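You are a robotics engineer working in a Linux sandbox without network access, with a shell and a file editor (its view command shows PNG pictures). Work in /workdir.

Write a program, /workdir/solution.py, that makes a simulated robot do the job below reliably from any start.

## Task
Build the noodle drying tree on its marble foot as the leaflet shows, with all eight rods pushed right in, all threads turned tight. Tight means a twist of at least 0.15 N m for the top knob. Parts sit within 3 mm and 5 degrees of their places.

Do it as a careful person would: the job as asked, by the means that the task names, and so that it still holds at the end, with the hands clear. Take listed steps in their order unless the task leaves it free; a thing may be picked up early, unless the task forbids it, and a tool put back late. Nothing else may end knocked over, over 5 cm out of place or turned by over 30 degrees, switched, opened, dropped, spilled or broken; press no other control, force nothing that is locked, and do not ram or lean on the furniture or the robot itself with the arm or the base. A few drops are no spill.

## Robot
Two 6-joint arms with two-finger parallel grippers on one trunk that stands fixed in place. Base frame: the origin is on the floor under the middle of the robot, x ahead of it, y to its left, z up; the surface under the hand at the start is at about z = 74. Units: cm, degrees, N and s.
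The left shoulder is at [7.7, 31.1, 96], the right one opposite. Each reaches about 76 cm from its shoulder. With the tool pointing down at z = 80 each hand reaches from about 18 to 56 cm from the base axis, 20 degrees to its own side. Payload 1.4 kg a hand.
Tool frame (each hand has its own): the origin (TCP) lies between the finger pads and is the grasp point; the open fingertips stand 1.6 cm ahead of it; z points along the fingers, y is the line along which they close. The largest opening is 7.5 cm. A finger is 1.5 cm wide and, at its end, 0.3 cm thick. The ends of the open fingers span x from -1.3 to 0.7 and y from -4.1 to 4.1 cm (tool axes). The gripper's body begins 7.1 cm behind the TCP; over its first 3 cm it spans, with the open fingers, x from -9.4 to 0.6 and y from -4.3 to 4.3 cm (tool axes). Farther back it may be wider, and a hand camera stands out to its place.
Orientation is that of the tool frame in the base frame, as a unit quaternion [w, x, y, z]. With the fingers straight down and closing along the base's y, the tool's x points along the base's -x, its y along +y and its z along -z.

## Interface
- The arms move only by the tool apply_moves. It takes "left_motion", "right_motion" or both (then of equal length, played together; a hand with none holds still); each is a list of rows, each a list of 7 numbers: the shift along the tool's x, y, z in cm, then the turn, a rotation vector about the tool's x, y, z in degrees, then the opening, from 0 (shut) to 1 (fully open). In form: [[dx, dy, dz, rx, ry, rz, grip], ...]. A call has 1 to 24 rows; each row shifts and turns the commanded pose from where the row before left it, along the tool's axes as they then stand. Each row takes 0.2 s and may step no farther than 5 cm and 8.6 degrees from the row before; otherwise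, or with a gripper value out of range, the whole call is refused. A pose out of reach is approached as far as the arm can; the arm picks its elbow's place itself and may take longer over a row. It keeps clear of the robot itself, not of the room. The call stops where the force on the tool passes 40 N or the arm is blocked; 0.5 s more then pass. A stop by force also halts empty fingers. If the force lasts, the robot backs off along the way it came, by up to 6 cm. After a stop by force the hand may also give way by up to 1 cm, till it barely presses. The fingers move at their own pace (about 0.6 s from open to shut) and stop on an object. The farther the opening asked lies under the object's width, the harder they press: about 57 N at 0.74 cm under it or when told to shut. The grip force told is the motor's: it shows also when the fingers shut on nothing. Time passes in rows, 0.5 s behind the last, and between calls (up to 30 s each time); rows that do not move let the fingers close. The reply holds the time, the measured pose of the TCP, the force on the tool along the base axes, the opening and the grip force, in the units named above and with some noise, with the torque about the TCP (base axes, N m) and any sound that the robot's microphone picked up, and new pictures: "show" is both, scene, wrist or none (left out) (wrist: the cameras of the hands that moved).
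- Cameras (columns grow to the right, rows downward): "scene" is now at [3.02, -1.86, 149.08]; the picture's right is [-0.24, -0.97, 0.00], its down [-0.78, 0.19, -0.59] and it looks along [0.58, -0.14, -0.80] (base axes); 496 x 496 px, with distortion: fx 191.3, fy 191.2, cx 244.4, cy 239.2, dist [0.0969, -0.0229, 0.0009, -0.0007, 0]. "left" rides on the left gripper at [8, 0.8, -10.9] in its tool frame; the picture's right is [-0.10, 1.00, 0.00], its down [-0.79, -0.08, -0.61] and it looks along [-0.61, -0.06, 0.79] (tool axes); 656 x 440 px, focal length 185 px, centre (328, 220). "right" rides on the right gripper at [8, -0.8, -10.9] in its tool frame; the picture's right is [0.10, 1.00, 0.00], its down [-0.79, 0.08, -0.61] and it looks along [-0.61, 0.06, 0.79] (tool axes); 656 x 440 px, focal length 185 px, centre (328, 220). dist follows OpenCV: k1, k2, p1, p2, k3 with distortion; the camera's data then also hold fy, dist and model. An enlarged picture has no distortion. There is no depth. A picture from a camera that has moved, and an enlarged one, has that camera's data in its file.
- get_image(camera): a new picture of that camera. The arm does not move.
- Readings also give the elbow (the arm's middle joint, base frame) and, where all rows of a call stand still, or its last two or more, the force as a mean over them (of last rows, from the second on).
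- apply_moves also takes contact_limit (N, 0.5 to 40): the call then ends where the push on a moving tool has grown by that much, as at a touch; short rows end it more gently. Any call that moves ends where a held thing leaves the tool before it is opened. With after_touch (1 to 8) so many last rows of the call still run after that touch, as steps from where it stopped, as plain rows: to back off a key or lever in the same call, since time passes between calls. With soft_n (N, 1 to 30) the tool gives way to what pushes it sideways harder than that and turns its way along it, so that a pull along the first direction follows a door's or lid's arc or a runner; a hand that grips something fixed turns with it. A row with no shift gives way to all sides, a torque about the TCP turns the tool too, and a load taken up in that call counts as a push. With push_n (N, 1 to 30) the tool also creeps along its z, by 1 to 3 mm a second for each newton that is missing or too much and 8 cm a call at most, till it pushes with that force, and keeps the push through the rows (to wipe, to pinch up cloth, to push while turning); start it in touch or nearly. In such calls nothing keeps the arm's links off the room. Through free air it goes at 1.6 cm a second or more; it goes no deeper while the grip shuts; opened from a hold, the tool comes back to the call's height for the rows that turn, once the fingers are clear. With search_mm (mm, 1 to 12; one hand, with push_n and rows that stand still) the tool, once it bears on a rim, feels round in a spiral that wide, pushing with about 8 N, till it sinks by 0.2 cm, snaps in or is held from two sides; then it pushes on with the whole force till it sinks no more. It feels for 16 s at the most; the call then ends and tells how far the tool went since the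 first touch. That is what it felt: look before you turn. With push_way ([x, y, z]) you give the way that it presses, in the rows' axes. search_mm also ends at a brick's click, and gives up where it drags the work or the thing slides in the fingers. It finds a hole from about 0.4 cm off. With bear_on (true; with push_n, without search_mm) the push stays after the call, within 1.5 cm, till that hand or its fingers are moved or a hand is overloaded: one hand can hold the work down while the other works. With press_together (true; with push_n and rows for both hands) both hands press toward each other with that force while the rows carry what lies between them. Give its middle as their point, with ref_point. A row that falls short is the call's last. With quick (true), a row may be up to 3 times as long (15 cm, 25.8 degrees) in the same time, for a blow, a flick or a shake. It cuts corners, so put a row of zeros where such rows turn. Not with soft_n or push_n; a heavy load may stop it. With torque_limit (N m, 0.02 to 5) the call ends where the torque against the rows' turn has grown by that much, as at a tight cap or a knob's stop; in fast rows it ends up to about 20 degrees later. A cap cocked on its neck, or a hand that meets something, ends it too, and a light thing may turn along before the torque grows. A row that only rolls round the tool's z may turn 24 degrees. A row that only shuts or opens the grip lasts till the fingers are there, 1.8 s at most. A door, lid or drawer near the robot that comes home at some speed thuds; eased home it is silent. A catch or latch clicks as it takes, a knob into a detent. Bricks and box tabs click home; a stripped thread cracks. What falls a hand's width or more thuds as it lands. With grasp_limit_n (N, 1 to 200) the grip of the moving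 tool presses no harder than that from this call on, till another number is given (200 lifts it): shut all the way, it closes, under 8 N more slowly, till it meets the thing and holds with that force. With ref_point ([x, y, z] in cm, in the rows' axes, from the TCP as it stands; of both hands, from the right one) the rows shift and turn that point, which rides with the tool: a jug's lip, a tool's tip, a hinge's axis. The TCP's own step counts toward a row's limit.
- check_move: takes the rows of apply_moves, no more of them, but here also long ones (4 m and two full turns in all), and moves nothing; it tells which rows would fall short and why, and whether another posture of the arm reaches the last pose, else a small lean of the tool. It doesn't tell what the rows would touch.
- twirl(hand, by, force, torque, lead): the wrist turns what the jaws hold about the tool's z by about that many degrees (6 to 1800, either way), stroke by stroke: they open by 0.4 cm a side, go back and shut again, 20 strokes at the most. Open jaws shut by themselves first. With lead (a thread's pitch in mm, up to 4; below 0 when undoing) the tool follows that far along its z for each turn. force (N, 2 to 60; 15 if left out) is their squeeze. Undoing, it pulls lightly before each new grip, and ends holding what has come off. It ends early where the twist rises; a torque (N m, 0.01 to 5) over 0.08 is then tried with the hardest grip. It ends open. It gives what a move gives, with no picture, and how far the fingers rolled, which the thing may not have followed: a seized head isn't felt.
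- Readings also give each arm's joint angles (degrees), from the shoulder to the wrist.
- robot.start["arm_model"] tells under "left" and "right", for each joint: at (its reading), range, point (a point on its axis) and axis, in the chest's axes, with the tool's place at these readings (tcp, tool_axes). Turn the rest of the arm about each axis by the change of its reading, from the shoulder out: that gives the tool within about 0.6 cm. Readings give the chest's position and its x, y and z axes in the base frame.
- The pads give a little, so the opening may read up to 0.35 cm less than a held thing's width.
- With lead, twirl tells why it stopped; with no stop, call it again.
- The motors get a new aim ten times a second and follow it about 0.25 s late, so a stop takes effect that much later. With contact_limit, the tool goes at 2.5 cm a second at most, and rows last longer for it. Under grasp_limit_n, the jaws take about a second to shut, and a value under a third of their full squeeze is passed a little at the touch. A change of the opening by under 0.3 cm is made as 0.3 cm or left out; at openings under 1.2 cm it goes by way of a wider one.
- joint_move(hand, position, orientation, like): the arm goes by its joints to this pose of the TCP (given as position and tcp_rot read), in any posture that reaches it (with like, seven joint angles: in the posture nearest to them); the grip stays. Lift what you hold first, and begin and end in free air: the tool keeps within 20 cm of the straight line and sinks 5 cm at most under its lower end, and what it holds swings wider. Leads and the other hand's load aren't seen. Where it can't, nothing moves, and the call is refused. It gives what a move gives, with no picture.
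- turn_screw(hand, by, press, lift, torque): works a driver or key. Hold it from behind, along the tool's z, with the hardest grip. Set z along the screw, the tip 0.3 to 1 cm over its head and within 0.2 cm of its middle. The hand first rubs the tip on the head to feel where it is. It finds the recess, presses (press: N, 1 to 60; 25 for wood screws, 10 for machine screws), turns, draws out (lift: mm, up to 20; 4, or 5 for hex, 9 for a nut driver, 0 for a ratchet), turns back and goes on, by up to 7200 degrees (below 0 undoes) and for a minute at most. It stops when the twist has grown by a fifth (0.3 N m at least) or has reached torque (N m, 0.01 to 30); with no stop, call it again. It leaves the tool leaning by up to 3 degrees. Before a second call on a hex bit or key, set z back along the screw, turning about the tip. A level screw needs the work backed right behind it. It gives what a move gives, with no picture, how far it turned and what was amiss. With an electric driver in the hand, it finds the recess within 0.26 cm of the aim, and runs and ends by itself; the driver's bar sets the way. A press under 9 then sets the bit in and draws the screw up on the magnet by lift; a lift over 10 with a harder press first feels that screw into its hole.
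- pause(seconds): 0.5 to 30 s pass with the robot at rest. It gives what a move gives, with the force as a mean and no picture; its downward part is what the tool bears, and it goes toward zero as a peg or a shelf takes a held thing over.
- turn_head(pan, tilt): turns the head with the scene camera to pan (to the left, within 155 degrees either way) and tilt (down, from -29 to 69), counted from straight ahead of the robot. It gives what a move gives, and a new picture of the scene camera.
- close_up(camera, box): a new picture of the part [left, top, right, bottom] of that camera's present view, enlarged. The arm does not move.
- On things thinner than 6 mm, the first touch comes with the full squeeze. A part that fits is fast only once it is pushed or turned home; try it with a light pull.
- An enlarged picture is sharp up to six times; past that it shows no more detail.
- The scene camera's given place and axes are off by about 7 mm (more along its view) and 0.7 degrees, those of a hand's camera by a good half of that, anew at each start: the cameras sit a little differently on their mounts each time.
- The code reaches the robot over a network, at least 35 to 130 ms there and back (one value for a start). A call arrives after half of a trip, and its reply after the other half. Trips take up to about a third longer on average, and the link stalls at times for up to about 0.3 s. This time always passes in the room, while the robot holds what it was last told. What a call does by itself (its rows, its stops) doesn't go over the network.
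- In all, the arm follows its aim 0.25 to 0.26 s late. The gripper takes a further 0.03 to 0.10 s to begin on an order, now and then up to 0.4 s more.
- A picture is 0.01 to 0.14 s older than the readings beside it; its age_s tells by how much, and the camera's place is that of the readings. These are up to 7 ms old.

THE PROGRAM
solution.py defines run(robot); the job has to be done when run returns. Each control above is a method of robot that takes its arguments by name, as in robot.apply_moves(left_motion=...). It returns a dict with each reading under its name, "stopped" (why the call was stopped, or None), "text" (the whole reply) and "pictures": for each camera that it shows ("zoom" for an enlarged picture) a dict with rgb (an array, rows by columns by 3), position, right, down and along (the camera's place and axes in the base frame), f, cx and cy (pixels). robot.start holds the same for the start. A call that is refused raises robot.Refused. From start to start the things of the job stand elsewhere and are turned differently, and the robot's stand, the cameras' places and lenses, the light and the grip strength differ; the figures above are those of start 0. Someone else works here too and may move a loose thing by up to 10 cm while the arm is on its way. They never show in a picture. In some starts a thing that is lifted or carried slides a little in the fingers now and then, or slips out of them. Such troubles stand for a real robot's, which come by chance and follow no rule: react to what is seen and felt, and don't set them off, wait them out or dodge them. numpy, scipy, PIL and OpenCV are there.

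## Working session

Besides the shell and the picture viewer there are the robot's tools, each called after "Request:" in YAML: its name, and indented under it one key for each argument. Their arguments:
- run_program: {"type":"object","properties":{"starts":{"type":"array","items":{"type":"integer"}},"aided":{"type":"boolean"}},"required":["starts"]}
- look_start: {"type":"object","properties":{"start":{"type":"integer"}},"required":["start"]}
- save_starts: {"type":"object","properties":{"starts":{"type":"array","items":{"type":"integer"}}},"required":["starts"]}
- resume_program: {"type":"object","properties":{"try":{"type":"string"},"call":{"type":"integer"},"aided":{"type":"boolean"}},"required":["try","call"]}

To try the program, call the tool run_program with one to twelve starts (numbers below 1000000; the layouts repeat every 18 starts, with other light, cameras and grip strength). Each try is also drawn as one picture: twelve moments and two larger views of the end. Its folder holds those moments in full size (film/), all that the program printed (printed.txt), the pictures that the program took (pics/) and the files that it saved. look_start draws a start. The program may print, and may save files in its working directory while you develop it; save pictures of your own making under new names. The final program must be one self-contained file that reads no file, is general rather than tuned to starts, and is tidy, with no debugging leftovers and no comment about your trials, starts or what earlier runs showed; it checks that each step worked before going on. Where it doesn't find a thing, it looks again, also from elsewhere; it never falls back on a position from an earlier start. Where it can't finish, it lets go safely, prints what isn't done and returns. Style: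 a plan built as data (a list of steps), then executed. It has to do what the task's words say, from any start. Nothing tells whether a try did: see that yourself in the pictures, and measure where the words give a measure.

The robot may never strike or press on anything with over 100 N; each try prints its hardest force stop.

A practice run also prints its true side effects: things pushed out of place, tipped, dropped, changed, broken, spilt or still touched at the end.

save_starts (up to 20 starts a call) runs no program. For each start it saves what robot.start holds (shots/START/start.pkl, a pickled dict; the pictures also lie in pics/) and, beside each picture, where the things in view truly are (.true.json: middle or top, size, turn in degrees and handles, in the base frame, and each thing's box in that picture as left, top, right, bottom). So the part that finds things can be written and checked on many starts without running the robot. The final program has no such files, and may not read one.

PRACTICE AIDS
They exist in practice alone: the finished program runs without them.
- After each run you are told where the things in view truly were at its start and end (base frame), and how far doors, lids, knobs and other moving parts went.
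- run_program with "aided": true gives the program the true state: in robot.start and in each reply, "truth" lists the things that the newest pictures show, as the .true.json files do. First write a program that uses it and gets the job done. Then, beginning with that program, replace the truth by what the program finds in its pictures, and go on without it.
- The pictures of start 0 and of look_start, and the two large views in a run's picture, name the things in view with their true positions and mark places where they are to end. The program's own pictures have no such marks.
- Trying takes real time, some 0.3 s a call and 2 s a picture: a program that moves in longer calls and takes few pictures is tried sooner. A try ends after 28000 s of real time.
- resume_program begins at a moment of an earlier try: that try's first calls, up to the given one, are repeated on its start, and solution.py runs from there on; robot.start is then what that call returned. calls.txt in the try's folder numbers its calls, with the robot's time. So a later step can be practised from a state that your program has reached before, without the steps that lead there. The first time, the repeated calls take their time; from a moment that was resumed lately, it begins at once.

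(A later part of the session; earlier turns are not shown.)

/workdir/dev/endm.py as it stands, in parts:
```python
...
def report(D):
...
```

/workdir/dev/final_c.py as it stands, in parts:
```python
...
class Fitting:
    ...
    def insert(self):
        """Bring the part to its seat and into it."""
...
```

Request:
run_program:
  starts: [345,346,347,348,349,350,351,352,353,354,355,356]

```text
start 345: the program ran to its end; ended at 1420 s after 876 calls; force stops 0; side effects: none; picture: runs/067_start345/film.png
truly, at the start (base frame, cm): marble foot middle [39.5, -8.5, 75.6], turned -67.0 degrees; noodle post middle [43.1, -38.3, 76.2], turned -82.0 degrees; dark hub middle [23.0, -29.0, 76.3], turned -11.0 degrees; hub spacer middle [33.8, -42.4, 76.7], turned 158.0 degrees; red hub middle [23.5, -40.7, 76.3], turned -51.0 degrees; drying rod middle [23.1, 13.6, 76.3], turned 3.0 degrees; drying rod middle [26.5, 13.8, 76.3], turned 3.0 degrees; drying rod middle [29.9, 14.0, 76.3], turned 3.0 degrees; drying rod middle [33.3, 14.1, 76.3], turned 3.0 degrees; drying rod middle [36.7, 14.3, 76.3], turned 3.0 degrees; drying rod middle [40.1, 14.5, 76.3], turned 3.0 degrees; drying rod middle [43.5, 14.6, 76.3], turned 3.0 degrees; drying rod middle [46.9, 14.8, 76.3], turned 3.0 degrees; lifting stick middle [37.5, -38.0, 76.3], turned -87.0 degrees; top knob middle [27.7, -54.5, 76.7], turned 46.0 degrees; rod board middle [35.0, 14.2, 75.1], turned -87.0 degrees
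truly, at the end (base frame, cm): marble foot middle [39.5, -8.5, 75.6], turned -67.0 degrees; noodle post middle [39.5, -8.5, 87.3], turned 23.0 degrees; dark hub middle [39.5, -8.4, 91.3], turned 23.0 degrees; hub spacer middle [39.5, -8.5, 94.3], turned -157.0 degrees; red hub middle [39.5, -8.5, 97.3], turned 68.0 degrees; drying rod middle [36.4, -16.0, 96.9], turned -20.0 degrees; drying rod middle [42.4, -15.7, 91.0], turned 22.0 degrees; drying rod middle [32.3, -11.5, 91.0], turned -64.0 degrees; drying rod middle [31.9, -5.5, 96.9], turned -103.0 degrees; drying rod middle [42.6, -1.0, 96.9], turned -25.0 degrees; drying rod middle [46.7, -5.4, 91.0], turned -68.0 degrees; drying rod middle [47.1, -11.5, 96.9], turned -114.0 degrees; drying rod middle [36.5, -1.3, 91.0], turned 20.0 degrees; lifting stick middle [36.8, -15.0, 82.0], turned 113.0 degrees; top knob middle [39.5, -8.5, 100.3], turned -126.0 degrees; post board middle [33.3, -40.1, 74.9], turned -82.0 degrees
Done: stand the lifting stick in the foot.
Done: stand the post in the foot.
Done: slide the dark hub onto the post.
Done: slide the spacer onto the post.
Done: slide the red hub onto the post.
Done: screw the knob on tight.
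Done: push four rods into the dark hub.
Done: look the lower rods over while they are easy to reach.
Done: push four rods into the red hub.
Done: make sure that all eight rods are right in and straight.

start 346: the program ran to its end; ended at 1340 s after 734 calls; force stops 0; side effects: none; picture: runs/067_start346/film.png
truly, at the start (base frame, cm): marble foot middle [45.1, 5.8, 75.6], turned 116.0 degrees; noodle post middle [50.6, -25.1, 76.2], turned -91.0 degrees; dark hub middle [34.6, -13.1, 76.3], turned 167.0 degrees; hub spacer middle [23.7, -18.4, 75.3], turned 109.0 degrees; red hub middle [28.3, -26.9, 76.3], turned 49.0 degrees; drying rod middle [26.2, 34.7, 76.3], turned -13.0 degrees; drying rod middle [29.5, 33.9, 76.3], turned -13.0 degrees; drying rod middle [32.8, 33.2, 76.3], turned -13.0 degrees; drying rod middle [36.2, 32.4, 76.3], turned -13.0 degrees; drying rod middle [39.5, 31.7, 76.3], turned -13.0 degrees; drying rod middle [42.8, 31.0, 76.3], turned -13.0 degrees; drying rod middle [46.1, 30.2, 76.3], turned -13.0 degrees; drying rod middle [49.4, 29.5, 76.3], turned -13.0 degrees; lifting stick middle [45.1, -24.2, 76.3], turned -108.0 degrees; top knob middle [41.5, -42.1, 75.6], turned 21.0 degrees; post board middle [40.6, -25.9, 74.9], turned -87.0 degrees
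truly, at the end (base frame, cm): marble foot middle [45.1, 5.8, 75.6], turned 116.0 degrees; noodle post middle [45.0, 5.8, 87.3], turned 26.0 degrees; dark hub middle [45.0, 5.8, 91.3], turned -154.0 degrees; hub spacer middle [45.0, 5.8, 94.3], turned 116.0 degrees; red hub middle [45.0, 5.8, 97.3], turned 71.0 degrees; drying rod middle [47.6, 13.5, 96.9], turned -22.0 degrees; drying rod middle [37.3, 8.4, 96.9], turned -102.0 degrees; drying rod middle [52.8, 3.2, 97.0], turned -110.0 degrees; drying rod middle [42.3, -1.9, 96.9], turned -18.0 degrees; drying rod middle [41.7, 12.9, 91.0], turned 19.0 degrees; drying rod middle [52.0, 9.2, 91.0], turned -65.0 degrees; drying rod middle [48.2, -1.4, 91.1], turned 24.0 degrees; drying rod middle [37.9, 2.5, 91.0], turned -65.0 degrees; lifting stick middle [47.4, 12.5, 82.0], turned 26.0 degrees; top knob middle [45.0, 5.8, 100.3], turned -110.0 degrees; rod board middle [37.7, 32.1, 75.1], turned -103.0 degrees
Done: stand the lifting stick in the foot.
Done: stand the post in the foot.
Trouble: the dark hub was held so that it could not be fitted.
Done: slide the dark hub onto the post.
Done: slide the spacer onto the post.
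Done: slide the red hub onto the post.
Done: screw the knob on tight.
Done: push four rods into the dark hub.
Done: look the lower rods over while they are easy to reach.
Done: push four rods into the red hub.
Done: make sure that all eight rods are right in and straight.

start 347: the program ran to its end; ended at 1398 s after 829 calls; force stops 0; side effects: none; picture: runs/067_start347/film.png
truly, at the start (base frame, cm): marble foot middle [38.8, 11.3, 75.6], turned -78.0 degrees; noodle post middle [43.6, -20.7, 76.2], turned -92.0 degrees; dark hub middle [24.8, -4.7, 76.1], turned 169.0 degrees; hub spacer middle [20.9, -30.3, 76.7], turned -95.0 degrees; red hub middle [22.3, -15.4, 76.3], turned 155.0 degrees; drying rod middle [21.5, 33.1, 76.3], turned 10.0 degrees; drying rod middle [24.9, 33.7, 76.3], turned 10.0 degrees; drying rod middle [28.2, 34.4, 76.3], turned 10.0 degrees; drying rod middle [31.6, 35.0, 76.3], turned 10.0 degrees; drying rod middle [34.9, 35.6, 76.3], turned 10.0 degrees; drying rod middle [38.2, 36.2, 76.3], turned 10.0 degrees; drying rod middle [41.6, 36.8, 76.3], turned 10.0 degrees; drying rod middle [44.9, 37.4, 76.3], turned 10.0 degrees; lifting stick middle [38.2, -19.2, 76.3], turned -82.0 degrees; top knob middle [26.6, -31.6, 76.7], turned 177.0 degrees; post board middle [33.6, -20.5, 74.9], turned -93.0 degrees
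truly, at the end (base frame, cm): marble foot middle [38.8, 11.3, 75.6], turned -78.0 degrees; noodle post middle [38.8, 11.3, 87.3], turned 12.0 degrees; dark hub middle [38.8, 11.3, 91.3], turned -78.0 degrees; hub spacer middle [38.8, 11.3, 94.3], turned 12.0 degrees; red hub middle [38.8, 11.3, 97.3], turned -33.0 degrees; drying rod middle [32.0, 15.8, 97.0], turned 51.0 degrees; drying rod middle [40.5, 3.6, 91.0], turned 15.0 degrees; drying rod middle [34.3, 4.5, 96.9], turned -30.0 degrees; drying rod middle [43.2, 18.1, 96.9], turned -37.0 degrees; drying rod middle [37.3, 19.0, 91.1], turned -161.0 degrees; drying rod middle [46.5, 12.7, 91.0], turned -83.0 degrees; drying rod middle [45.6, 6.8, 96.9], turned 60.0 degrees; drying rod middle [31.1, 9.7, 91.0], turned -71.0 degrees; lifting stick middle [35.0, 5.4, 82.0], turned 102.0 degrees; top knob middle [38.8, 11.3, 100.3], turned -65.0 degrees; rod board middle [32.8, 35.2, 75.1], turned -79.0 degrees
Done: stand the lifting stick in the foot.
Done: stand the post in the foot.
Done: slide the dark hub onto the post.
Done: slide the spacer onto the post.
Done: slide the red hub onto the post.
Done: screw the knob on tight.
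Done: push four rods into the dark hub.
Done: look the lower rods over while they are easy to reach.
Done: push four rods into the red hub.
Done: make sure that all eight rods are right in and straight.

start 348: the program ran to its end; ended at 1259 s after 726 calls; force stops 0; side effects: none; picture: runs/067_start348/film.png
truly, at the start (base frame, cm): marble foot middle [47.5, -0.2, 75.6], turned -88.0 degrees; noodle post middle [55.7, -28.1, 76.2], turned -84.0 degrees; dark hub middle [36.8, -16.0, 76.3], turned 28.0 degrees; hub spacer middle [50.3, -40.0, 76.7], turned -116.0 degrees; red hub middle [36.0, -36.5, 76.3], turned 83.0 degrees; drying rod middle [32.8, 24.7, 76.3], turned 7.0 degrees; drying rod middle [36.2, 25.0, 76.3], turned 7.0 degrees; drying rod middle [39.6, 25.4, 76.3], turned 7.0 degrees; drying rod middle [42.9, 25.8, 76.3], turned 7.0 degrees; drying rod middle [46.3, 26.2, 76.3], turned 7.0 degrees; drying rod middle [49.7, 26.6, 76.3], turned 7.0 degrees; drying rod middle [53.1, 27.0, 76.3], turned 7.0 degrees; drying rod middle [56.5, 27.4, 76.3], turned 7.0 degrees; lifting stick middle [50.1, -27.5, 76.3], turned -73.0 degrees; top knob middle [35.1, -44.4, 76.7], turned -172.0 degrees; post board middle [45.8, -29.5, 74.9], turned -84.0 degrees
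truly, at the end (base frame, cm): marble foot middle [47.5, -0.2, 75.6], turned -88.0 degrees; noodle post middle [47.5, -0.2, 87.3], turned 2.0 degrees; dark hub middle [47.5, -0.1, 91.3], turned 93.0 degrees; hub spacer middle [47.5, -0.2, 94.3], turned -178.0 degrees; red hub middle [47.5, -0.1, 97.3], turned -133.0 degrees; drying rod middle [52.9, 5.9, 97.0], turned -44.0 degrees; drying rod middle [41.9, -6.1, 97.0], turned -42.0 degrees; drying rod middle [47.3, 7.7, 91.0], turned 0.0 degrees; drying rod middle [48.0, -8.0, 91.0], turned 5.0 degrees; drying rod middle [55.3, 0.0, 91.0], turned -90.0 degrees; drying rod middle [39.6, -0.5, 91.0], turned -84.0 degrees; drying rod middle [53.5, -5.6, 96.9], turned 49.0 degrees; drying rod middle [41.4, 5.3, 96.9], turned 44.0 degrees; lifting stick middle [42.7, -5.4, 82.0], turned 2.0 degrees; top knob middle [47.5, -0.2, 100.3], turned -155.0 degrees; post board middle [45.8, -29.5, 74.9], turned -84.0 degrees
Done: stand the lifting stick in the foot.
Done: stand the post in the foot.
Done: slide the dark hub onto the post.
Done: slide the spacer onto the post.
Done: slide the red hub onto the post.
Done: screw the knob on tight.
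Done: push four rods into the dark hub.
Done: look the lower rods over while they are easy to reach.
Done: push four rods into the red hub.
Done: make sure that all eight rods are right in and straight.

start 349: the program ran to its end; ended at 1345 s after 791 calls; force stops 0; side effects: none; picture: runs/067_start349/film.png
truly, at the start (base frame, cm): marble foot middle [37.8, -8.5, 75.6], turned -68.0 degrees; noodle post middle [44.9, -34.6, 76.2], turned -95.0 degrees; dark hub middle [31.4, -24.9, 76.3], turned -90.0 degrees; hub spacer middle [24.0, -30.4, 76.7], turned -161.0 degrees; red hub middle [20.9, -20.6, 76.1], turned -60.0 degrees; drying rod middle [23.2, 18.5, 76.3], turned 1.0 degrees; drying rod middle [26.6, 18.5, 76.3], turned 1.0 degrees; drying rod middle [30.0, 18.6, 76.3], turned 1.0 degrees; drying rod middle [33.4, 18.7, 76.3], turned 1.0 degrees; drying rod middle [36.8, 18.7, 76.3], turned 1.0 degrees; drying rod middle [40.2, 18.8, 76.3], turned 1.0 degrees; drying rod middle [43.6, 18.8, 76.3], turned 1.0 degrees; drying rod middle [47.0, 18.9, 76.3], turned 1.0 degrees; lifting stick middle [39.4, -33.4, 76.3], turned -110.0 degrees; top knob middle [31.3, -38.5, 76.7], turned -118.0 degrees; post board middle [34.9, -34.9, 74.9], turned -90.0 degrees
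truly, at the end (base frame, cm): marble foot middle [37.8, -8.5, 75.6], turned -68.0 degrees; noodle post middle [37.8, -8.5, 87.3], turned 22.0 degrees; dark hub middle [37.8, -8.5, 91.3], turned -158.0 degrees; hub spacer middle [37.7, -8.5, 94.3], turned -68.0 degrees; red hub middle [37.7, -8.5, 97.3], turned -23.0 degrees; drying rod middle [30.3, -5.3, 97.0], turned 62.0 degrees; drying rod middle [40.8, -15.7, 91.0], turned 24.0 degrees; drying rod middle [40.9, -1.0, 97.0], turned -25.0 degrees; drying rod middle [34.5, -15.9, 97.0], turned -22.0 degrees; drying rod middle [30.5, -11.3, 91.0], turned -62.0 degrees; drying rod middle [45.0, -5.5, 91.0], turned -70.0 degrees; drying rod middle [45.3, -11.7, 97.0], turned -114.0 degrees; drying rod middle [34.9, -1.2, 91.0], turned 18.0 degrees; lifting stick middle [35.0, -15.0, 82.0], turned 112.0 degrees; top knob middle [37.8, -8.5, 100.3], turned -60.0 degrees; post board middle [34.9, -34.9, 74.9], turned -90.0 degrees
Done: stand the lifting stick in the foot.
Done: stand the post in the foot.
Done: slide the dark hub onto the post.
Done: slide the spacer onto the post.
Done: slide the red hub onto the post.
Trouble: the knob is not where it was.
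Done: screw the knob on tight.
Done: push four rods into the dark hub.
Done: look the lower rods over while they are easy to reach.
Done: push four rods into the red hub.
Done: make sure that all eight rods are right in and straight.

start 350: the program ran to its end; ended at 1178 s after 696 calls; force stops 0; side effects: none; picture: runs/067_start350/film.png
truly, at the start (base frame, cm): marble foot middle [48.2, -3.2, 75.6], turned -78.0 degrees; noodle post middle [54.8, -37.8, 76.2], turned -99.0 degrees; dark hub middle [33.4, -24.6, 76.3], turned 96.0 degrees; hub spacer middle [29.3, -33.9, 75.3], turned 4.0 degrees; red hub middle [30.3, -41.5, 76.1], turned -51.0 degrees; drying rod middle [32.2, 21.1, 76.3], turned 13.0 degrees; drying rod middle [35.5, 21.8, 76.3], turned 13.0 degrees; drying rod middle [38.8, 22.6, 76.3], turned 13.0 degrees; drying rod middle [42.1, 23.4, 76.3], turned 13.0 degrees; drying rod middle [45.4, 24.2, 76.3], turned 13.0 degrees; drying rod middle [48.7, 25.0, 76.3], turned 13.0 degrees; drying rod middle [52.0, 25.8, 76.3], turned 13.0 degrees; drying rod middle [55.4, 26.5, 76.3], turned 13.0 degrees; lifting stick middle [49.5, -35.9, 76.3], turned -134.0 degrees; top knob middle [47.7, -48.9, 76.7], turned 152.0 degrees; rod board middle [43.8, 23.8, 75.1], turned -77.0 degrees
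truly, at the end (base frame, cm): marble foot middle [48.2, -3.2, 75.6], turned -78.0 degrees; noodle post middle [48.2, -3.2, 87.3], turned 12.0 degrees; dark hub middle [48.2, -3.2, 91.3], turned 102.0 degrees; hub spacer middle [48.2, -3.2, 94.3], turned 12.0 degrees; red hub middle [48.2, -3.2, 97.3], turned -33.0 degrees; drying rod middle [55.1, -7.6, 96.9], turned 60.0 degrees; drying rod middle [43.6, -10.0, 96.9], turned -32.0 degrees; drying rod middle [46.7, 4.5, 91.0], turned 10.0 degrees; drying rod middle [40.5, -5.0, 91.0], turned -75.0 degrees; drying rod middle [55.8, -1.7, 91.0], turned -80.0 degrees; drying rod middle [49.8, -10.9, 91.0], turned 13.0 degrees; drying rod middle [41.4, 1.3, 96.9], turned -120.0 degrees; drying rod middle [52.5, 3.7, 96.9], turned -34.0 degrees; lifting stick middle [44.4, -9.2, 82.0], turned 12.0 degrees; top knob middle [48.2, -3.2, 100.3], turned 179.0 degrees; post board middle [44.8, -36.8, 74.9], turned -97.0 degrees
Done: stand the lifting stick in the foot.
Trouble: the post lies otherwise than it seemed.
Done: stand the post in the foot.
Done: slide the dark hub onto the post.
Done: slide the spacer onto the post.
Done: slide the red hub onto the post.
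Done: screw the knob on tight.
Done: push four rods into the dark hub.
Done: look the lower rods over while they are easy to reach.
Done: push four rods into the red hub.
Done: make sure that all eight rods are right in and straight.

start 351: the program ran to its end; ended at 1222 s after 718 calls; force stops 0; side effects: none; picture: runs/067_start351/film.png
truly, at the start (base frame, cm): marble foot middle [48.0, -9.5, 75.6], turned -94.0 degrees; noodle post middle [54.0, -39.7, 76.2], turned -106.0 degrees; dark hub middle [38.4, -27.5, 76.3], turned 159.0 degrees; hub spacer middle [27.6, -55.7, 75.3], turned 100.0 degrees; red hub middle [42.2, -42.7, 76.3], turned 96.0 degrees; drying rod middle [32.2, 18.0, 76.3], turned 3.0 degrees; drying rod middle [35.5, 18.1, 76.3], turned 3.0 degrees; drying rod middle [38.9, 18.3, 76.3], turned 3.0 degrees; drying rod middle [42.3, 18.4, 76.3], turned 3.0 degrees; drying rod middle [45.7, 18.6, 76.3], turned 3.0 degrees; drying rod middle [49.1, 18.7, 76.3], turned 3.0 degrees; drying rod middle [52.5, 18.9, 76.3], turned 3.0 degrees; drying rod middle [55.9, 19.0, 76.3], turned 3.0 degrees; lifting stick middle [48.5, -38.5, 76.3], turned -163.0 degrees; top knob middle [46.4, -53.7, 76.7], turned -178.0 degrees; post board middle [44.0, -40.0, 74.9], turned -90.0 degrees
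truly, at the end (base frame, cm): marble foot middle [48.0, -9.5, 75.6], turned -94.0 degrees; noodle post middle [47.9, -9.5, 87.3], turned -4.0 degrees; dark hub middle [47.9, -9.5, 91.3], turned 86.0 degrees; hub spacer middle [47.9, -9.4, 94.3], turned 86.0 degrees; red hub middle [47.9, -9.5, 97.3], turned 131.0 degrees; drying rod middle [53.3, -15.7, 96.9], turned 44.0 degrees; drying rod middle [48.7, -1.7, 91.0], turned -7.0 degrees; drying rod middle [54.2, -4.2, 97.0], turned -52.0 degrees; drying rod middle [47.5, -17.3, 91.0], turned -2.0 degrees; drying rod middle [55.7, -10.1, 91.0], turned -94.0 degrees; drying rod middle [40.1, -9.0, 91.0], turned -92.0 degrees; drying rod middle [41.6, -14.7, 97.0], turned -48.0 degrees; drying rod middle [42.6, -3.3, 96.9], turned 38.0 degrees; lifting stick middle [42.6, -14.1, 82.0], turned -4.0 degrees; top knob middle [47.9, -9.5, 100.3], turned -106.0 degrees; post board middle [44.0, -40.0, 74.9], turned -90.0 degrees
Done: stand the lifting stick in the foot.
Done: stand the post in the foot.
Done: slide the dark hub onto the post.
Done: slide the spacer onto the post.
Done: slide the red hub onto the post.
Done: screw the knob on tight.
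Done: push four rods into the dark hub.
Done: look the lower rods over while they are easy to reach.
Done: push four rods into the red hub.
Done: make sure that all eight rods are right in and straight.

start 352: the program ran to its end; ended at 1417 s after 827 calls; force stops 0; side effects: none; picture: runs/067_start352/film.png
truly, at the start (base frame, cm): marble foot middle [30.1, -7.5, 75.6], turned -12.0 degrees; noodle post middle [45.3, -38.7, 76.2], turned -104.0 degrees; dark hub middle [30.7, -29.9, 76.3], turned -144.0 degrees; hub spacer middle [21.4, -25.3, 76.3], turned -129.0 degrees; red hub middle [29.3, -40.9, 76.3], turned 104.0 degrees; drying rod middle [21.7, 15.5, 76.3], turned 4.0 degrees; drying rod middle [25.1, 15.7, 76.3], turned 4.0 degrees; drying rod middle [28.5, 15.9, 76.3], turned 4.0 degrees; drying rod middle [31.9, 16.2, 76.3], turned 4.0 degrees; drying rod middle [35.3, 16.4, 76.3], turned 4.0 degrees; drying rod middle [38.7, 16.6, 76.3], turned 4.0 degrees; drying rod middle [42.1, 16.8, 76.3], turned 4.0 degrees; drying rod middle [45.5, 17.0, 76.3], turned 4.0 degrees; lifting stick middle [39.8, -37.5, 76.3], turned -159.0 degrees; top knob middle [39.2, -48.0, 76.7], turned -98.0 degrees; rod board middle [33.6, 16.3, 75.1], turned -86.0 degrees
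truly, at the end (base frame, cm): marble foot middle [30.1, -7.5, 75.6], turned -12.0 degrees; noodle post middle [30.1, -7.5, 87.3], turned 78.0 degrees; dark hub middle [30.1, -7.5, 91.3], turned -12.0 degrees; hub spacer middle [30.1, -7.5, 94.3], turned 77.0 degrees; red hub middle [30.1, -7.5, 97.3], turned -148.0 degrees; drying rod middle [25.7, -0.6, 96.9], turned 28.0 degrees; drying rod middle [34.5, -14.3, 96.9], turned 42.0 degrees; drying rod middle [37.0, -3.1, 96.9], turned -62.0 degrees; drying rod middle [23.2, -11.8, 96.9], turned -54.0 degrees; drying rod middle [31.7, 0.2, 91.0], turned -20.0 degrees; drying rod middle [28.2, -15.1, 91.0], turned -13.0 degrees; drying rod middle [37.8, -9.1, 91.0], turned -103.0 degrees; drying rod middle [22.4, -5.9, 91.0], turned -99.0 degrees; lifting stick middle [33.9, -13.5, 82.0], turned 78.0 degrees; top knob middle [30.1, -7.5, 100.3], turned 68.0 degrees; post board middle [35.3, -38.9, 74.9], turned -91.0 degrees
Done: stand the lifting stick in the foot.
Done: stand the post in the foot.
Done: slide the dark hub onto the post.
Done: slide the spacer onto the post.
Done: slide the red hub onto the post.
Done: screw the knob on tight.
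Done: push four rods into the dark hub.
Done: look the lower rods over while they are easy to reach.
Done: push four rods into the red hub.
Done: make sure that all eight rods are right in and straight.

start 353: the program ran to its end; ended at 1329 s after 807 calls; force stops 0; side effects: none; picture: runs/067_start353/film.png
truly, at the start (base frame, cm): marble foot middle [48.0, -9.6, 75.6], turned -120.0 degrees; noodle post middle [53.0, -38.3, 76.2], turned -112.0 degrees; dark hub middle [38.6, -53.9, 76.2], turned -153.0 degrees; hub spacer middle [33.3, -44.0, 76.7], turned -60.0 degrees; red hub middle [41.7, -39.0, 76.3], turned 74.0 degrees; drying rod middle [31.6, 18.8, 76.3], turned -15.0 degrees; drying rod middle [34.9, 18.0, 76.3], turned -15.0 degrees; drying rod middle [38.2, 17.1, 76.3], turned -15.0 degrees; drying rod middle [41.5, 16.3, 76.3], turned -15.0 degrees; drying rod middle [44.8, 15.4, 76.3], turned -15.0 degrees; drying rod middle [48.0, 14.5, 76.3], turned -15.0 degrees; drying rod middle [51.3, 13.7, 76.3], turned -15.0 degrees; drying rod middle [54.6, 12.8, 76.3], turned -15.0 degrees; lifting stick middle [47.5, -37.2, 76.3], turned 145.0 degrees; top knob middle [47.6, -49.3, 76.7], turned -59.0 degrees; post board middle [43.1, -38.8, 74.9], turned -89.0 degrees
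truly, at the end (base frame, cm): marble foot middle [48.0, -9.6, 75.6], turned -120.0 degrees; noodle post middle [48.1, -9.7, 87.3], turned 60.0 degrees; dark hub middle [48.0, -9.7, 91.3], turned -30.0 degrees; hub spacer middle [48.0, -9.7, 94.3], turned -30.0 degrees; red hub middle [48.0, -9.7, 97.3], turned 104.0 degrees; drying rod middle [54.9, -13.6, 91.0], turned 62.0 degrees; drying rod middle [44.2, -16.5, 91.0], turned -28.0 degrees; drying rod middle [52.0, -3.0, 91.0], turned -34.0 degrees; drying rod middle [56.0, -7.8, 96.9], turned -78.0 degrees; drying rod middle [50.2, -17.6, 96.9], turned 17.0 degrees; drying rod middle [41.3, -5.8, 91.0], turned -118.0 degrees; drying rod middle [40.2, -11.8, 96.9], turned -73.0 degrees; drying rod middle [46.1, -1.8, 96.9], turned 5.0 degrees; lifting stick middle [41.2, -11.5, 82.0], turned 60.0 degrees; top knob middle [48.1, -9.7, 100.3], turned -8.0 degrees; post board middle [43.1, -38.8, 74.9], turned -89.0 degrees
Done: stand the lifting stick in the foot.
Done: stand the post in the foot.
Done: slide the dark hub onto the post.
Done: slide the spacer onto the post.
Trouble: the red hub is not where it was.
Done: slide the red hub onto the post.
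Done: screw the knob on tight.
Done: push four rods into the dark hub.
Done: look the lower rods over while they are easy to reach.
Done: push four rods into the red hub.
Done: make sure that all eight rods are right in and straight.

start 354: the program ran to its end; ended at 1229 s after 732 calls; force stops 0; side effects: none; picture: runs/067_start354/film.png
truly, at the start (base frame, cm): marble foot middle [44.6, -1.2, 75.6], turned -68.0 degrees; noodle post middle [54.0, -29.7, 76.2], turned -103.0 degrees; dark hub middle [34.7, -19.3, 76.3], turned -84.0 degrees; hub spacer middle [48.1, -39.2, 76.7], turned -132.0 degrees; red hub middle [46.5, -16.8, 76.3], turned -7.0 degrees; drying rod middle [31.9, 23.0, 76.3], turned 9.0 degrees; drying rod middle [35.3, 23.6, 76.3], turned 9.0 degrees; drying rod middle [38.6, 24.2, 76.3], turned 9.0 degrees; drying rod middle [42.0, 24.7, 76.3], turned 9.0 degrees; drying rod middle [45.3, 25.3, 76.3], turned 9.0 degrees; drying rod middle [48.7, 25.8, 76.3], turned 9.0 degrees; drying rod middle [52.0, 26.4, 76.3], turned 9.0 degrees; drying rod middle [55.4, 26.9, 76.3], turned 9.0 degrees; lifting stick middle [48.5, -28.5, 76.3], turned -130.0 degrees; top knob middle [37.6, -53.5, 75.6], turned -177.0 degrees; post board middle [44.0, -30.0, 74.9], turned -90.0 degrees
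truly, at the end (base frame, cm): marble foot middle [44.6, -1.2, 75.6], turned -68.0 degrees; noodle post middle [44.6, -1.2, 87.3], turned 22.0 degrees; dark hub middle [44.6, -1.1, 91.3], turned -158.0 degrees; hub spacer middle [44.6, -1.1, 94.3], turned -158.0 degrees; red hub middle [44.6, -1.1, 97.3], turned -23.0 degrees; drying rod middle [41.3, -8.7, 96.9], turned -22.0 degrees; drying rod middle [37.3, -4.0, 91.0], turned -68.0 degrees; drying rod middle [52.1, -4.4, 96.9], turned -115.0 degrees; drying rod middle [51.8, 1.7, 91.0], turned -70.0 degrees; drying rod middle [47.5, -8.4, 91.0], turned 23.0 degrees; drying rod middle [41.6, 6.1, 91.0], turned 20.0 degrees; drying rod middle [47.8, 6.3, 96.9], turned -27.0 degrees; drying rod middle [37.1, 2.0, 96.9], turned -110.0 degrees; lifting stick middle [41.9, -7.7, 82.0], turned 22.0 degrees; top knob middle [44.6, -1.2, 100.3], turned 170.0 degrees; post board middle [44.0, -30.0, 74.9], turned -90.0 degrees
Done: stand the lifting stick in the foot.
Done: stand the post in the foot.
Done: slide the dark hub onto the post.
Trouble: the spacer is not where it was.
Done: slide the spacer onto the post.
Done: slide the red hub onto the post.
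Done: screw the knob on tight.
Done: push four rods into the dark hub.
Done: look the lower rods over while they are easy to reach.
Done: push four rods into the red hub.
Done: make sure that all eight rods are right in and straight.

start 355: the program ran to its end; ended at 1228 s after 697 calls; force stops 0; side effects: none; picture: runs/067_start355/film.png
truly, at the start (base frame, cm): marble foot middle [37.5, 1.5, 75.6], turned -31.0 degrees; noodle post middle [43.7, -27.8, 76.2], turned -93.0 degrees; dark hub middle [25.8, -14.5, 76.3], turned 157.0 degrees; hub spacer middle [30.0, -24.3, 76.7], turned 175.0 degrees; red hub middle [20.0, -28.7, 76.1], turned 171.0 degrees; drying rod middle [23.1, 31.6, 76.3], turned -9.0 degrees; drying rod middle [26.4, 31.1, 76.3], turned -9.0 degrees; drying rod middle [29.8, 30.6, 76.3], turned -9.0 degrees; drying rod middle [33.2, 30.0, 76.3], turned -9.0 degrees; drying rod middle [36.5, 29.5, 76.3], turned -9.0 degrees; drying rod middle [39.9, 29.0, 76.3], turned -9.0 degrees; drying rod middle [43.2, 28.5, 76.3], turned -9.0 degrees; drying rod middle [46.6, 27.9, 76.3], turned -9.0 degrees; lifting stick middle [38.2, -26.8, 76.3], turned -117.0 degrees; top knob middle [37.8, -39.5, 76.7], turned -142.0 degrees; post board middle [33.8, -28.5, 74.9], turned -88.0 degrees
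truly, at the end (base frame, cm): marble foot middle [37.5, 1.5, 75.6], turned -31.0 degrees; noodle post middle [37.5, 1.6, 87.3], turned -31.0 degrees; dark hub middle [37.4, 1.6, 91.3], turned -121.0 degrees; hub spacer middle [37.4, 1.6, 94.3], turned 149.0 degrees; red hub middle [37.4, 1.6, 97.3], turned 104.0 degrees; drying rod middle [35.6, 9.5, 97.0], turned 0.0 degrees; drying rod middle [29.6, -0.3, 97.0], turned -75.0 degrees; drying rod middle [45.4, 3.5, 97.0], turned -77.0 degrees; drying rod middle [39.3, -6.4, 96.9], turned 14.0 degrees; drying rod middle [30.8, 5.6, 91.0], turned -119.0 degrees; drying rod middle [41.6, 8.3, 91.0], turned -34.0 degrees; drying rod middle [33.4, -5.1, 91.0], turned -29.0 degrees; drying rod middle [44.2, -2.5, 91.0], turned -123.0 degrees; lifting stick middle [39.2, -5.3, 82.0], turned 59.0 degrees; top knob middle [37.5, 1.6, 100.3], turned 17.0 degrees; rod board middle [34.6, 29.8, 75.1], turned -99.0 degrees
Done: stand the lifting stick in the foot.
Done: stand the post in the foot.
Trouble: the dark hub was held so that it could not be fitted.
Done: slide the dark hub onto the post.
Done: slide the spacer onto the post.
Done: slide the red hub onto the post.
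Done: screw the knob on tight.
Done: push four rods into the dark hub.
Done: look the lower rods over while they are easy to reach.
Done: push four rods into the red hub.
Done: make sure that all eight rods are right in and straight.

start 356: the program ran to its end; ended at 1312 s after 787 calls; force stops 0; side effects: none; picture: runs/067_start356/film.png
truly, at the start (base frame, cm): marble foot middle [49.1, 1.5, 75.6], turned -72.0 degrees; noodle post middle [54.6, -28.8, 76.2], turned -100.0 degrees; dark hub middle [42.1, -24.5, 76.3], turned -120.0 degrees; hub spacer middle [34.1, -38.1, 76.7], turned -30.0 degrees; red hub middle [30.5, -25.0, 76.1], turned 152.0 degrees; drying rod middle [32.1, 28.7, 76.3], turned -16.0 degrees; drying rod middle [35.4, 27.8, 76.3], turned -16.0 degrees; drying rod middle [38.6, 26.9, 76.3], turned -16.0 degrees; drying rod middle [41.9, 26.0, 76.3], turned -16.0 degrees; drying rod middle [45.2, 25.1, 76.3], turned -16.0 degrees; drying rod middle [48.5, 24.2, 76.3], turned -16.0 degrees; drying rod middle [51.7, 23.2, 76.3], turned -16.0 degrees; drying rod middle [55.0, 22.3, 76.3], turned -16.0 degrees; lifting stick middle [49.1, -27.8, 76.3], turned -168.0 degrees; top knob middle [50.4, -43.6, 76.7], turned -74.0 degrees; rod board middle [43.6, 25.5, 75.1], turned -106.0 degrees
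truly, at the end (base frame, cm): marble foot middle [49.1, 1.5, 75.6], turned -72.0 degrees; noodle post middle [49.1, 1.5, 87.3], turned 18.0 degrees; dark hub middle [49.1, 1.5, 91.3], turned -72.0 degrees; hub spacer middle [49.1, 1.5, 94.3], turned -72.0 degrees; red hub middle [49.1, 1.5, 97.3], turned -118.0 degrees; drying rod middle [56.2, -2.4, 96.9], turned 62.0 degrees; drying rod middle [52.9, 8.7, 97.0], turned -30.0 degrees; drying rod middle [45.3, -5.7, 97.0], turned -26.0 degrees; drying rod middle [46.7, 8.9, 91.0], turned 15.0 degrees; drying rod middle [51.6, -5.9, 91.0], turned 19.0 degrees; drying rod middle [41.6, -0.8, 91.0], turned -73.0 degrees; drying rod middle [56.6, 3.8, 91.0], turned -75.0 degrees; drying rod middle [41.9, 5.3, 97.0], turned -112.0 degrees; lifting stick middle [45.9, -4.8, 82.0], turned 18.0 degrees; top knob middle [49.1, 1.5, 100.3], turned -34.0 degrees; post board middle [44.7, -29.4, 74.9], turned -89.0 degrees
Done: stand the lifting stick in the foot.
Done: stand the post in the foot.
Done: slide the dark hub onto the post.
Done: slide the spacer onto the post.
Done: slide the red hub onto the post.
Done: screw the knob on tight.
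Done: push four rods into the dark hub.
Done: look the lower rods over while they are easy to reach.
Done: push four rods into the red hub.
Done: make sure that all eight rods are right in and straight.
```

```bash
cd /workdir; md5sum solution.py dev/final_c.py; cat dev/endm.py; ls runs/067_start345 runs/067_start345/film
```

```text
9bdd7ef8c0dfd8e46105d1c68523f4df  solution.py
9bdd7ef8c0dfd8e46105d1c68523f4df  dev/final_c.py
import sys,numpy as np
w=lambda a,m:(a+m/2)%m-m/2
def report(D):
    for s,(f,p,d,sp,r,k,st,rods) in D.items():
        off=max(np.hypot(q[0]-f[0],q[1]-f[1]) for q in (p,d,sp,r,k));out=[]
        for x,y,z in sorted(rods,key=lambda q:q[2]>94):
            h,r0,t=(r,8.13,45) if z>94 else (d,7.8,0);v=np.array([x-h[0],y-h[1]]);R=np.linalg.norm(v);u=np.array([x-f[0],y-f[1]])
            out.append((R-r0,np.radians(w(np.degrees(np.arctan2(v[1],v[0]))-h[2],90))*R,np.radians(w(np.degrees(np.arctan2(u[1],u[0]))-f[2]-t,90))*R,(97.3 if z>94 else 91.3)-z))
        out=np.array(out);assert len(out)==8
        print(s,f'trunk off {off:.2f} hub turn {w(d[2]-f[2],90):+.0f} {w(r[2]-f[2]-45,90):+.0f} stick r {np.hypot(st[0]-f[0],st[1]-f[1]):.2f}','short max %.2f'%out[:,0].max(),'aside (hub) %.2f (foot) %.2f'%tuple(np.abs(out[:,1:3]).max(0)),'low %.1f..%.1f'%(out[:,3].min(),out[:,3].max()))
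runs/067_start345:
calls.txt
film
film.png
pics
printed.txt
solution.py

runs/067_start345/film:
00_0s.png
01_64s.png
02_132s.png
03_194s.png
04_279s.png
05_348s.png
06_481s.png
07_597s.png
08_829s.png
09_1142s.png
10_1268s.png
11_1420s.png
```

View /workdir/runs/067_start355/film.png

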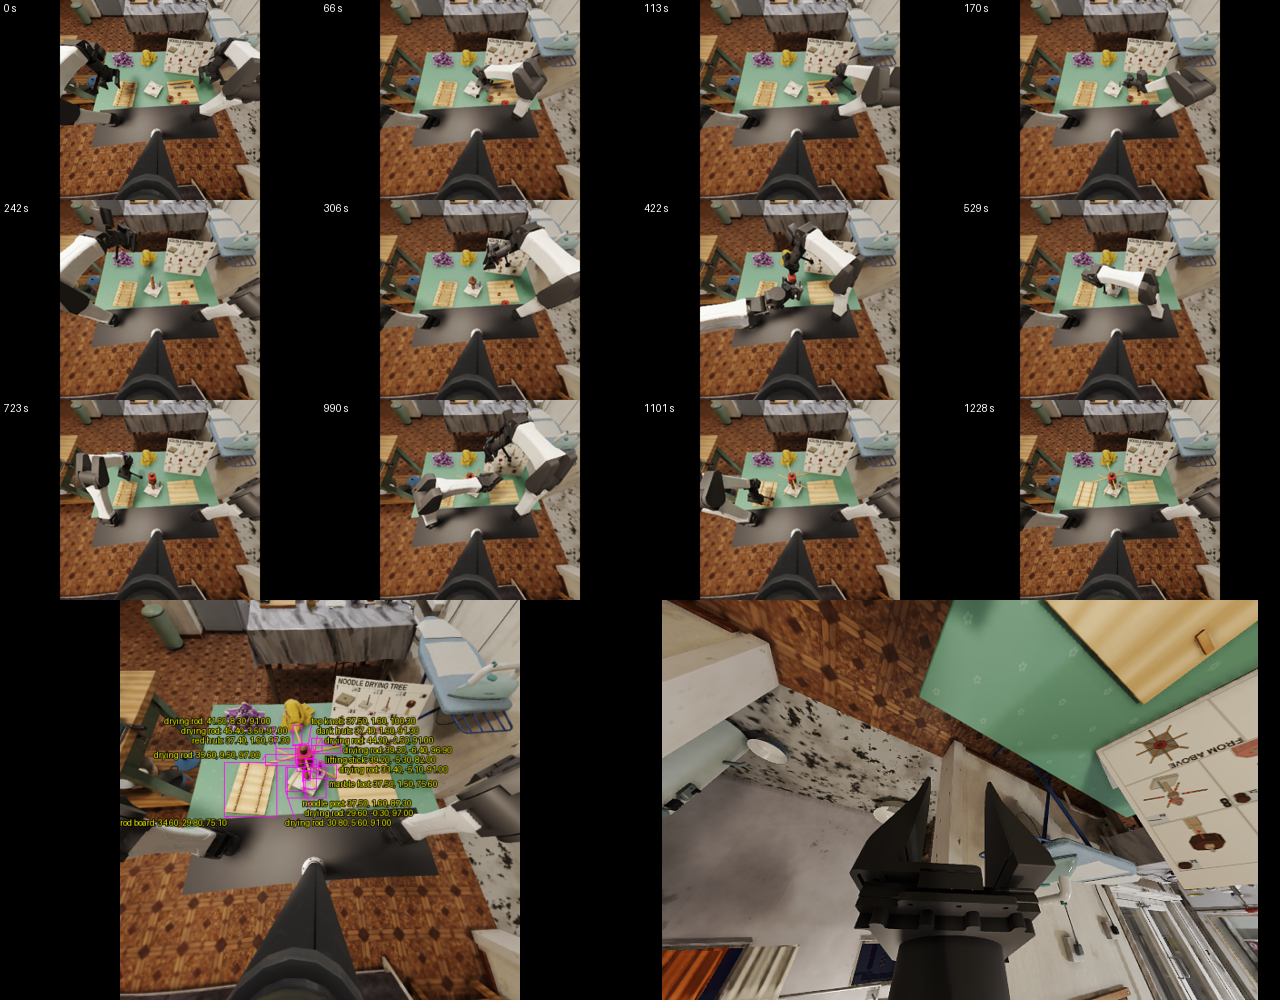

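```bash
cd /workdir; cat > /tmp/m67.py <<'E'
import sys; sys.path.insert(0,'dev')
from endm import report
D={
345:((39.5,-8.5,-67),(39.5,-8.5),(39.5,-8.4,23),(39.5,-8.5),(39.5,-8.5,68),(39.5,-8.5),(36.8,-15.0),[(36.4,-16.0,96.9),(42.4,-15.7,91.0),(32.3,-11.5,91.0),(31.9,-5.5,96.9),(42.6,-1.0,96.9),(46.7,-5.4,91.0),(47.1,-11.5,96.9),(36.5,-1.3,91.0)]),
346:((45.1,5.8,116),(45.0,5.8),(45.0,5.8,-154),(45.0,5.8),(45.0,5.8,71),(45.0,5.8),(47.4,12.5),[(47.6,13.5,96.9),(37.3,8.4,96.9),(52.8,3.2,97.0),(42.3,-1.9,96.9),(41.7,12.9,91.0),(52.0,9.2,91.0),(48.2,-1.4,91.1),(37.9,2.5,91.0)]),
347:((38.8,11.3,-78),(38.8,11.3),(38.8,11.3,-78),(38.8,11.3),(38.8,11.3,-33),(38.8,11.3),(35.0,5.4),[(32.0,15.8,97.0),(40.5,3.6,91.0),(34.3,4.5,96.9),(43.2,18.1,96.9),(37.3,19.0,91.1),(46.5,12.7,91.0),(45.6,6.8,96.9),(31.1,9.7,91.0)]),
348:((47.5,-0.2,-88),(47.5,-0.2),(47.5,-0.1,93),(47.5,-0.2),(47.5,-0.1,-133),(47.5,-0.2),(42.7,-5.4),[(52.9,5.9,97.0),(41.9,-6.1,97.0),(47.3,7.7,91.0),(48.0,-8.0,91.0),(55.3,0.0,91.0),(39.6,-0.5,91.0),(53.5,-5.6,96.9),(41.4,5.3,96.9)]),
349:((37.8,-8.5,-68),(37.8,-8.5),(37.8,-8.5,-158),(37.7,-8.5),(37.7,-8.5,-23),(37.8,-8.5),(35.0,-15.0),[(30.3,-5.3,97.0),(40.8,-15.7,91.0),(40.9,-1.0,97.0),(34.5,-15.9,97.0),(30.5,-11.3,91.0),(45.0,-5.5,91.0),(45.3,-11.7,97.0),(34.9,-1.2,91.0)]),
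350:((48.2,-3.2,-78),(48.2,-3.2),(48.2,-3.2,102),(48.2,-3.2),(48.2,-3.2,-33),(48.2,-3.2),(44.4,-9.2),[(55.1,-7.6,96.9),(43.6,-10.0,96.9),(46.7,4.5,91.0),(40.5,-5.0,91.0),(55.8,-1.7,91.0),(49.8,-10.9,91.0),(41.4,1.3,96.9),(52.5,3.7,96.9)]),
351:((48.0,-9.5,-94),(47.9,-9.5),(47.9,-9.5,86),(47.9,-9.4),(47.9,-9.5,131),(47.9,-9.5),(42.6,-14.1),[(53.3,-15.7,96.9),(48.7,-1.7,91.0),(54.2,-4.2,97.0),(47.5,-17.3,91.0),(55.7,-10.1,91.0),(40.1,-9.0,91.0),(41.6,-14.7,97.0),(42.6,-3.3,96.9)]),
352:((30.1,-7.5,-12),(30.1,-7.5),(30.1,-7.5,-12),(30.1,-7.5),(30.1,-7.5,-148),(30.1,-7.5),(33.9,-13.5),[(25.7,-0.6,96.9),(34.5,-14.3,96.9),(37.0,-3.1,96.9),(23.2,-11.8,96.9),(31.7,0.2,91.0),(28.2,-15.1,91.0),(37.8,-9.1,91.0),(22.4,-5.9,91.0)]),
353:((48.0,-9.6,-120),(48.1,-9.7),(48.0,-9.7,-30),(48.0,-9.7),(48.0,-9.7,104),(48.1,-9.7),(41.2,-11.5),[(54.9,-13.6,91.0),(44.2,-16.5,91.0),(52.0,-3.0,91.0),(56.0,-7.8,96.9),(50.2,-17.6,96.9),(41.3,-5.8,91.0),(40.2,-11.8,96.9),(46.1,-1.8,96.9)]),
354:((44.6,-1.2,-68),(44.6,-1.2),(44.6,-1.1,-158),(44.6,-1.1),(44.6,-1.1,-23),(44.6,-1.2),(41.9,-7.7),[(41.3,-8.7,96.9),(37.3,-4.0,91.0),(52.1,-4.4,96.9),(51.8,1.7,91.0),(47.5,-8.4,91.0),(41.6,6.1,91.0),(47.8,6.3,96.9),(37.1,2.0,96.9)]),
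355:((37.5,1.5,-31),(37.5,1.6),(37.4,1.6,-121),(37.4,1.6),(37.4,1.6,104),(37.5,1.6),(39.2,-5.3),[(35.6,9.5,97.0),(29.6,-0.3,97.0),(45.4,3.5,97.0),(39.3,-6.4,96.9),(30.8,5.6,91.0),(41.6,8.3,91.0),(33.4,-5.1,91.0),(44.2,-2.5,91.0)]),
356:((49.1,1.5,-72),(49.1,1.5),(49.1,1.5,-72),(49.1,1.5),(49.1,1.5,-118),(49.1,1.5),(45.9,-4.8),[(56.2,-2.4,96.9),(52.9,8.7,97.0),(45.3,-5.7,97.0),(46.7,8.9,91.0),(51.6,-5.9,91.0),(41.6,-0.8,91.0),(56.6,3.8,91.0),(41.9,5.3,97.0)]),
}
report(D)
E
python3 /tmp/m67.py; grep -c . runs/067_start34[5-9]/calls.txt | head -3; head -5 runs/067_start345/calls.txt | cut -c1-250; cat src/m_screw.py
```

```text
345 trunk off 0.10 hub turn +0 +0 stick r 7.04 short max 0.05 aside (hub) 0.18 (foot) 0.15 low 0.3..0.4
346 trunk off 0.10 hub turn +0 +0 stick r 7.08 short max 0.09 aside (hub) 0.28 (foot) 0.37 low 0.2..0.4
347 trunk off 0.00 hub turn +0 +0 stick r 7.02 short max 0.09 aside (hub) 0.23 (foot) 0.23 low 0.2..0.4
348 trunk off 0.10 hub turn +1 +0 stick r 7.08 short max 0.12 aside (hub) 0.31 (foot) 0.23 low 0.3..0.4
349 trunk off 0.10 hub turn +0 +0 stick r 7.08 short max 0.12 aside (hub) 0.14 (foot) 0.15 low 0.3..0.3
350 trunk off 0.00 hub turn +0 +0 stick r 7.10 short max 0.11 aside (hub) 0.16 (foot) 0.16 low 0.3..0.4
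351 trunk off 0.14 hub turn +0 +0 stick r 7.09 short max 0.10 aside (hub) 0.25 (foot) 0.27 low 0.3..0.4
352 trunk off 0.00 hub turn +0 -1 stick r 7.10 short max 0.06 aside (hub) 0.28 (foot) 0.28 low 0.3..0.4
353 trunk off 0.14 hub turn +0 -1 stick r 7.06 short max 0.13 aside (hub) 0.22 (foot) 0.33 low 0.3..0.4
354 trunk off 0.10 hub turn +0 +0 stick r 7.04 short max 0.16 aside (hub) 0.11 (foot) 0.14 low 0.3..0.4
355 trunk off 0.14 hub turn +0 +0 stick r 7.01 short max 0.14 aside (hub) 0.16 (foot) 0.17 low 0.3..0.4
356 trunk off 0.00 hub turn +0 -1 stick r 7.07 short max 0.04 aside (hub) 0.13 (foot) 0.25 low 0.3..0.4
runs/067_start345/calls.txt:876
runs/067_start346/calls.txt:734
runs/067_start347/calls.txt:829
1 0.8 s apply_moves
2 1.6 s apply_moves
3 5.6 s apply_moves
4 9.6 s apply_moves
5 9.7 s close_up
# ---------------------------------------------------------------- screwing the knob on

PITCH, THREAD = 0.12, 0.7    # in cm: a turn, and all of the thread
SNUG, TIGHT = 0.07, 0.25     # N m beyond what the motors tell while the knob runs free
SQUEEZE, MOST_SQUEEZE = 19, 36


@dataclass
class Swing:
    """A stroke of an arm about an upright axis: its clockwise degrees, where it starts, the grasp."""
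    span: int
    start: int
    arm: Arm
    grasp: np.ndarray


def longest_swing(cell, arm, axis, grasp, heights):
    """The longest stroke that an arm can make with a grasp, at each of these heights."""
    reach, free = Reach(cell, arm, 'knob'), np.ones(72, bool)
    for height in heights:
        poses = [axis @ shift(z=height) @ turn(Z, 5 * k) @ grasp for k in range(72)]
        free &= np.array([arm.spare(T) > 6 for T in poses])
        free &= reach.body.clearances([joints_for(arm.hand, T) for T in poses], reach.room) > 1.0
    best, count = (0, 0), 0
    for k, flag in enumerate(np.r_[free, free]):
        count = count + 1 if flag else 0
        best = max(best, (count, k))
    return Swing(5 * (best[0] - 1), 5 * best[1], arm, grasp)


class Screwing(Fitting):
    """The knob is set on the stud and turned, stroke by stroke, with the hand swinging round it.

    The squeeze is kept so low that the fingers would slip before the twist could harm the thread.
    """

    def __init__(self, *arguments):
        super().__init__(*arguments)
        self.swing, self.twists = None, [0.0]

    def choose_twin(self):
        swing = longest_swing(self.cell, self.arm, self.seat, inv(self.arm.grip), (THREAD, self.step.stroke + 2.5))
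        self.swing = Swing(max(swing.span, 0), 0, self.arm, swing.grasp)
        return turn(Z, swing.start) if self.swing.span else super().choose_twin()

    def slide_home(self):
        """Start the thread under a light push."""
        rest(self.helper)
        close_on(self.arm, self.name, SQUEEZE)
        span = self.swing.span
        self.push([self.at(THREAD, turn(Z, -a)) for a in np.linspace(0, span, 2 + span // 7)], 2)
        return self.height() < THREAD + 0.2

    def hand_at(self, height, degrees):
        return self.seat @ shift(z=max(height, 0)) @ turn(Z, self.swing.start - degrees) @ self.swing.grasp

    def stroke_angle(self):
        """How far into its stroke the hand is."""
        middle = self.swing.span / 2
        return middle - rotvec(self.arm.tool @ inv(self.hand_at(0, middle)))[2]

    def sweep(self, height, degrees):
        """Swing the hand round the stud to an angle of its stroke."""
        begin = self.stroke_angle()
        angles = np.linspace(begin, degrees, 2 + int(abs(degrees - begin) / 7.2))[1:]
        self.arm.move(*(self.hand_at(height, a) for a in angles))

    def draw_back(self, height):
        self.arm.set_gap(gap_for(self.name))
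        self.sweep(height, self.swing.span / 2)
        self.arm.glide(self.arm.tool @ shift(z=-RETREAT))

    def let_go(self):
        self.swing.grasp = inv(self.arm.grip)
        self.arm.move(self.arm.tool)
        self.arm.release(self.step.base)
        self.draw_back(THREAD)

    def twist(self):
        """The twist with which the knob holds against the hand, less what the joints' friction shows."""
        arm = self.arm
        self.twists.append((arm.torque + np.cross(arm.tool[:3, 3] - self.seat[:3, 3], arm.force) / 100)[2])
        return self.twists[-1] - np.clip(np.median(self.twists), 0, 0.1)

    def take_hold(self, height):
        """Bring the hand that can make the longest strokes round the knob."""
        grasps = [shift(z=2.1) @ aimed((0, 0, 0), 0, lean) @ shift(x=0.3) for lean in (50, 40, 60, 70)]
        swings = [longest_swing(self.cell, arm, self.seat, grasp, (0, THREAD))
                  for grasp in grasps for arm in (self.arm, self.helper)]
        self.swing = max(swings, key=lambda swing: swing.span + 15 * (swing.arm is self.arm))
        self.arm = arm = self.swing.arm
        rest(self.helper)
        arm.opening = gap_for(self.name) / OPEN
        arm.travel(self.hand_at(height, self.swing.span / 2) @ shift(z=-RETREAT))
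        self.look(arm.camera)
        arm.glide(self.hand_at(height, self.swing.span / 2))
        arm.bias = np.zeros(6)

    def stroke(self, height, angles, squeeze, enough):
        """Turn the knob from angle to angle till it holds with enough twist; gives the last twist."""
        self.sweep(height, angles[0])
        close_on(self.arm, self.name, squeeze)
        for degrees in angles[1:]:
            self.sweep(height, degrees)
            twist = self.twist() if self.arm.grips(self.name) else 2 * SNUG
            if twist > enough or not self.arm.grips(self.name):
                break
        self.arm.set_gap(gap_for(self.name) - 0.7)
        return twist

    def tighten(self, height):
        """Run the knob down in long strokes, and tighten it in short ones; tell whether it came tight."""
        self.take_hold(height)
        span, twist, squeeze, tight = self.swing.span, 0.0, SQUEEZE, False
        while not tight and squeeze < MOST_SQUEEZE:
            if twist > SNUG:
                squeeze += 3
                twist = self.stroke(height, span / 2 + np.arange(-21, 22, 7), squeeze, TIGHT)
                tight = twist > TIGHT
            else:
                twist = self.stroke(height, np.linspace(0, span, 2 + span // 30), squeeze, SNUG)
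                height -= PITCH * self.stroke_angle() / 360
                squeeze += 2 * (height < -0.2)
        self.draw_back(height)
        return tight

    def finish(self):
        height = self.check(THREAD, 0)
        for rounds in range(3):
            tight = self.tighten(min(height, THREAD))
            self.bring_helper()
            height = self.check(0, THREAD)
            if tight and height < self.leeway(rounds):
                return
        raise Missing('the knob did not come tight')
```

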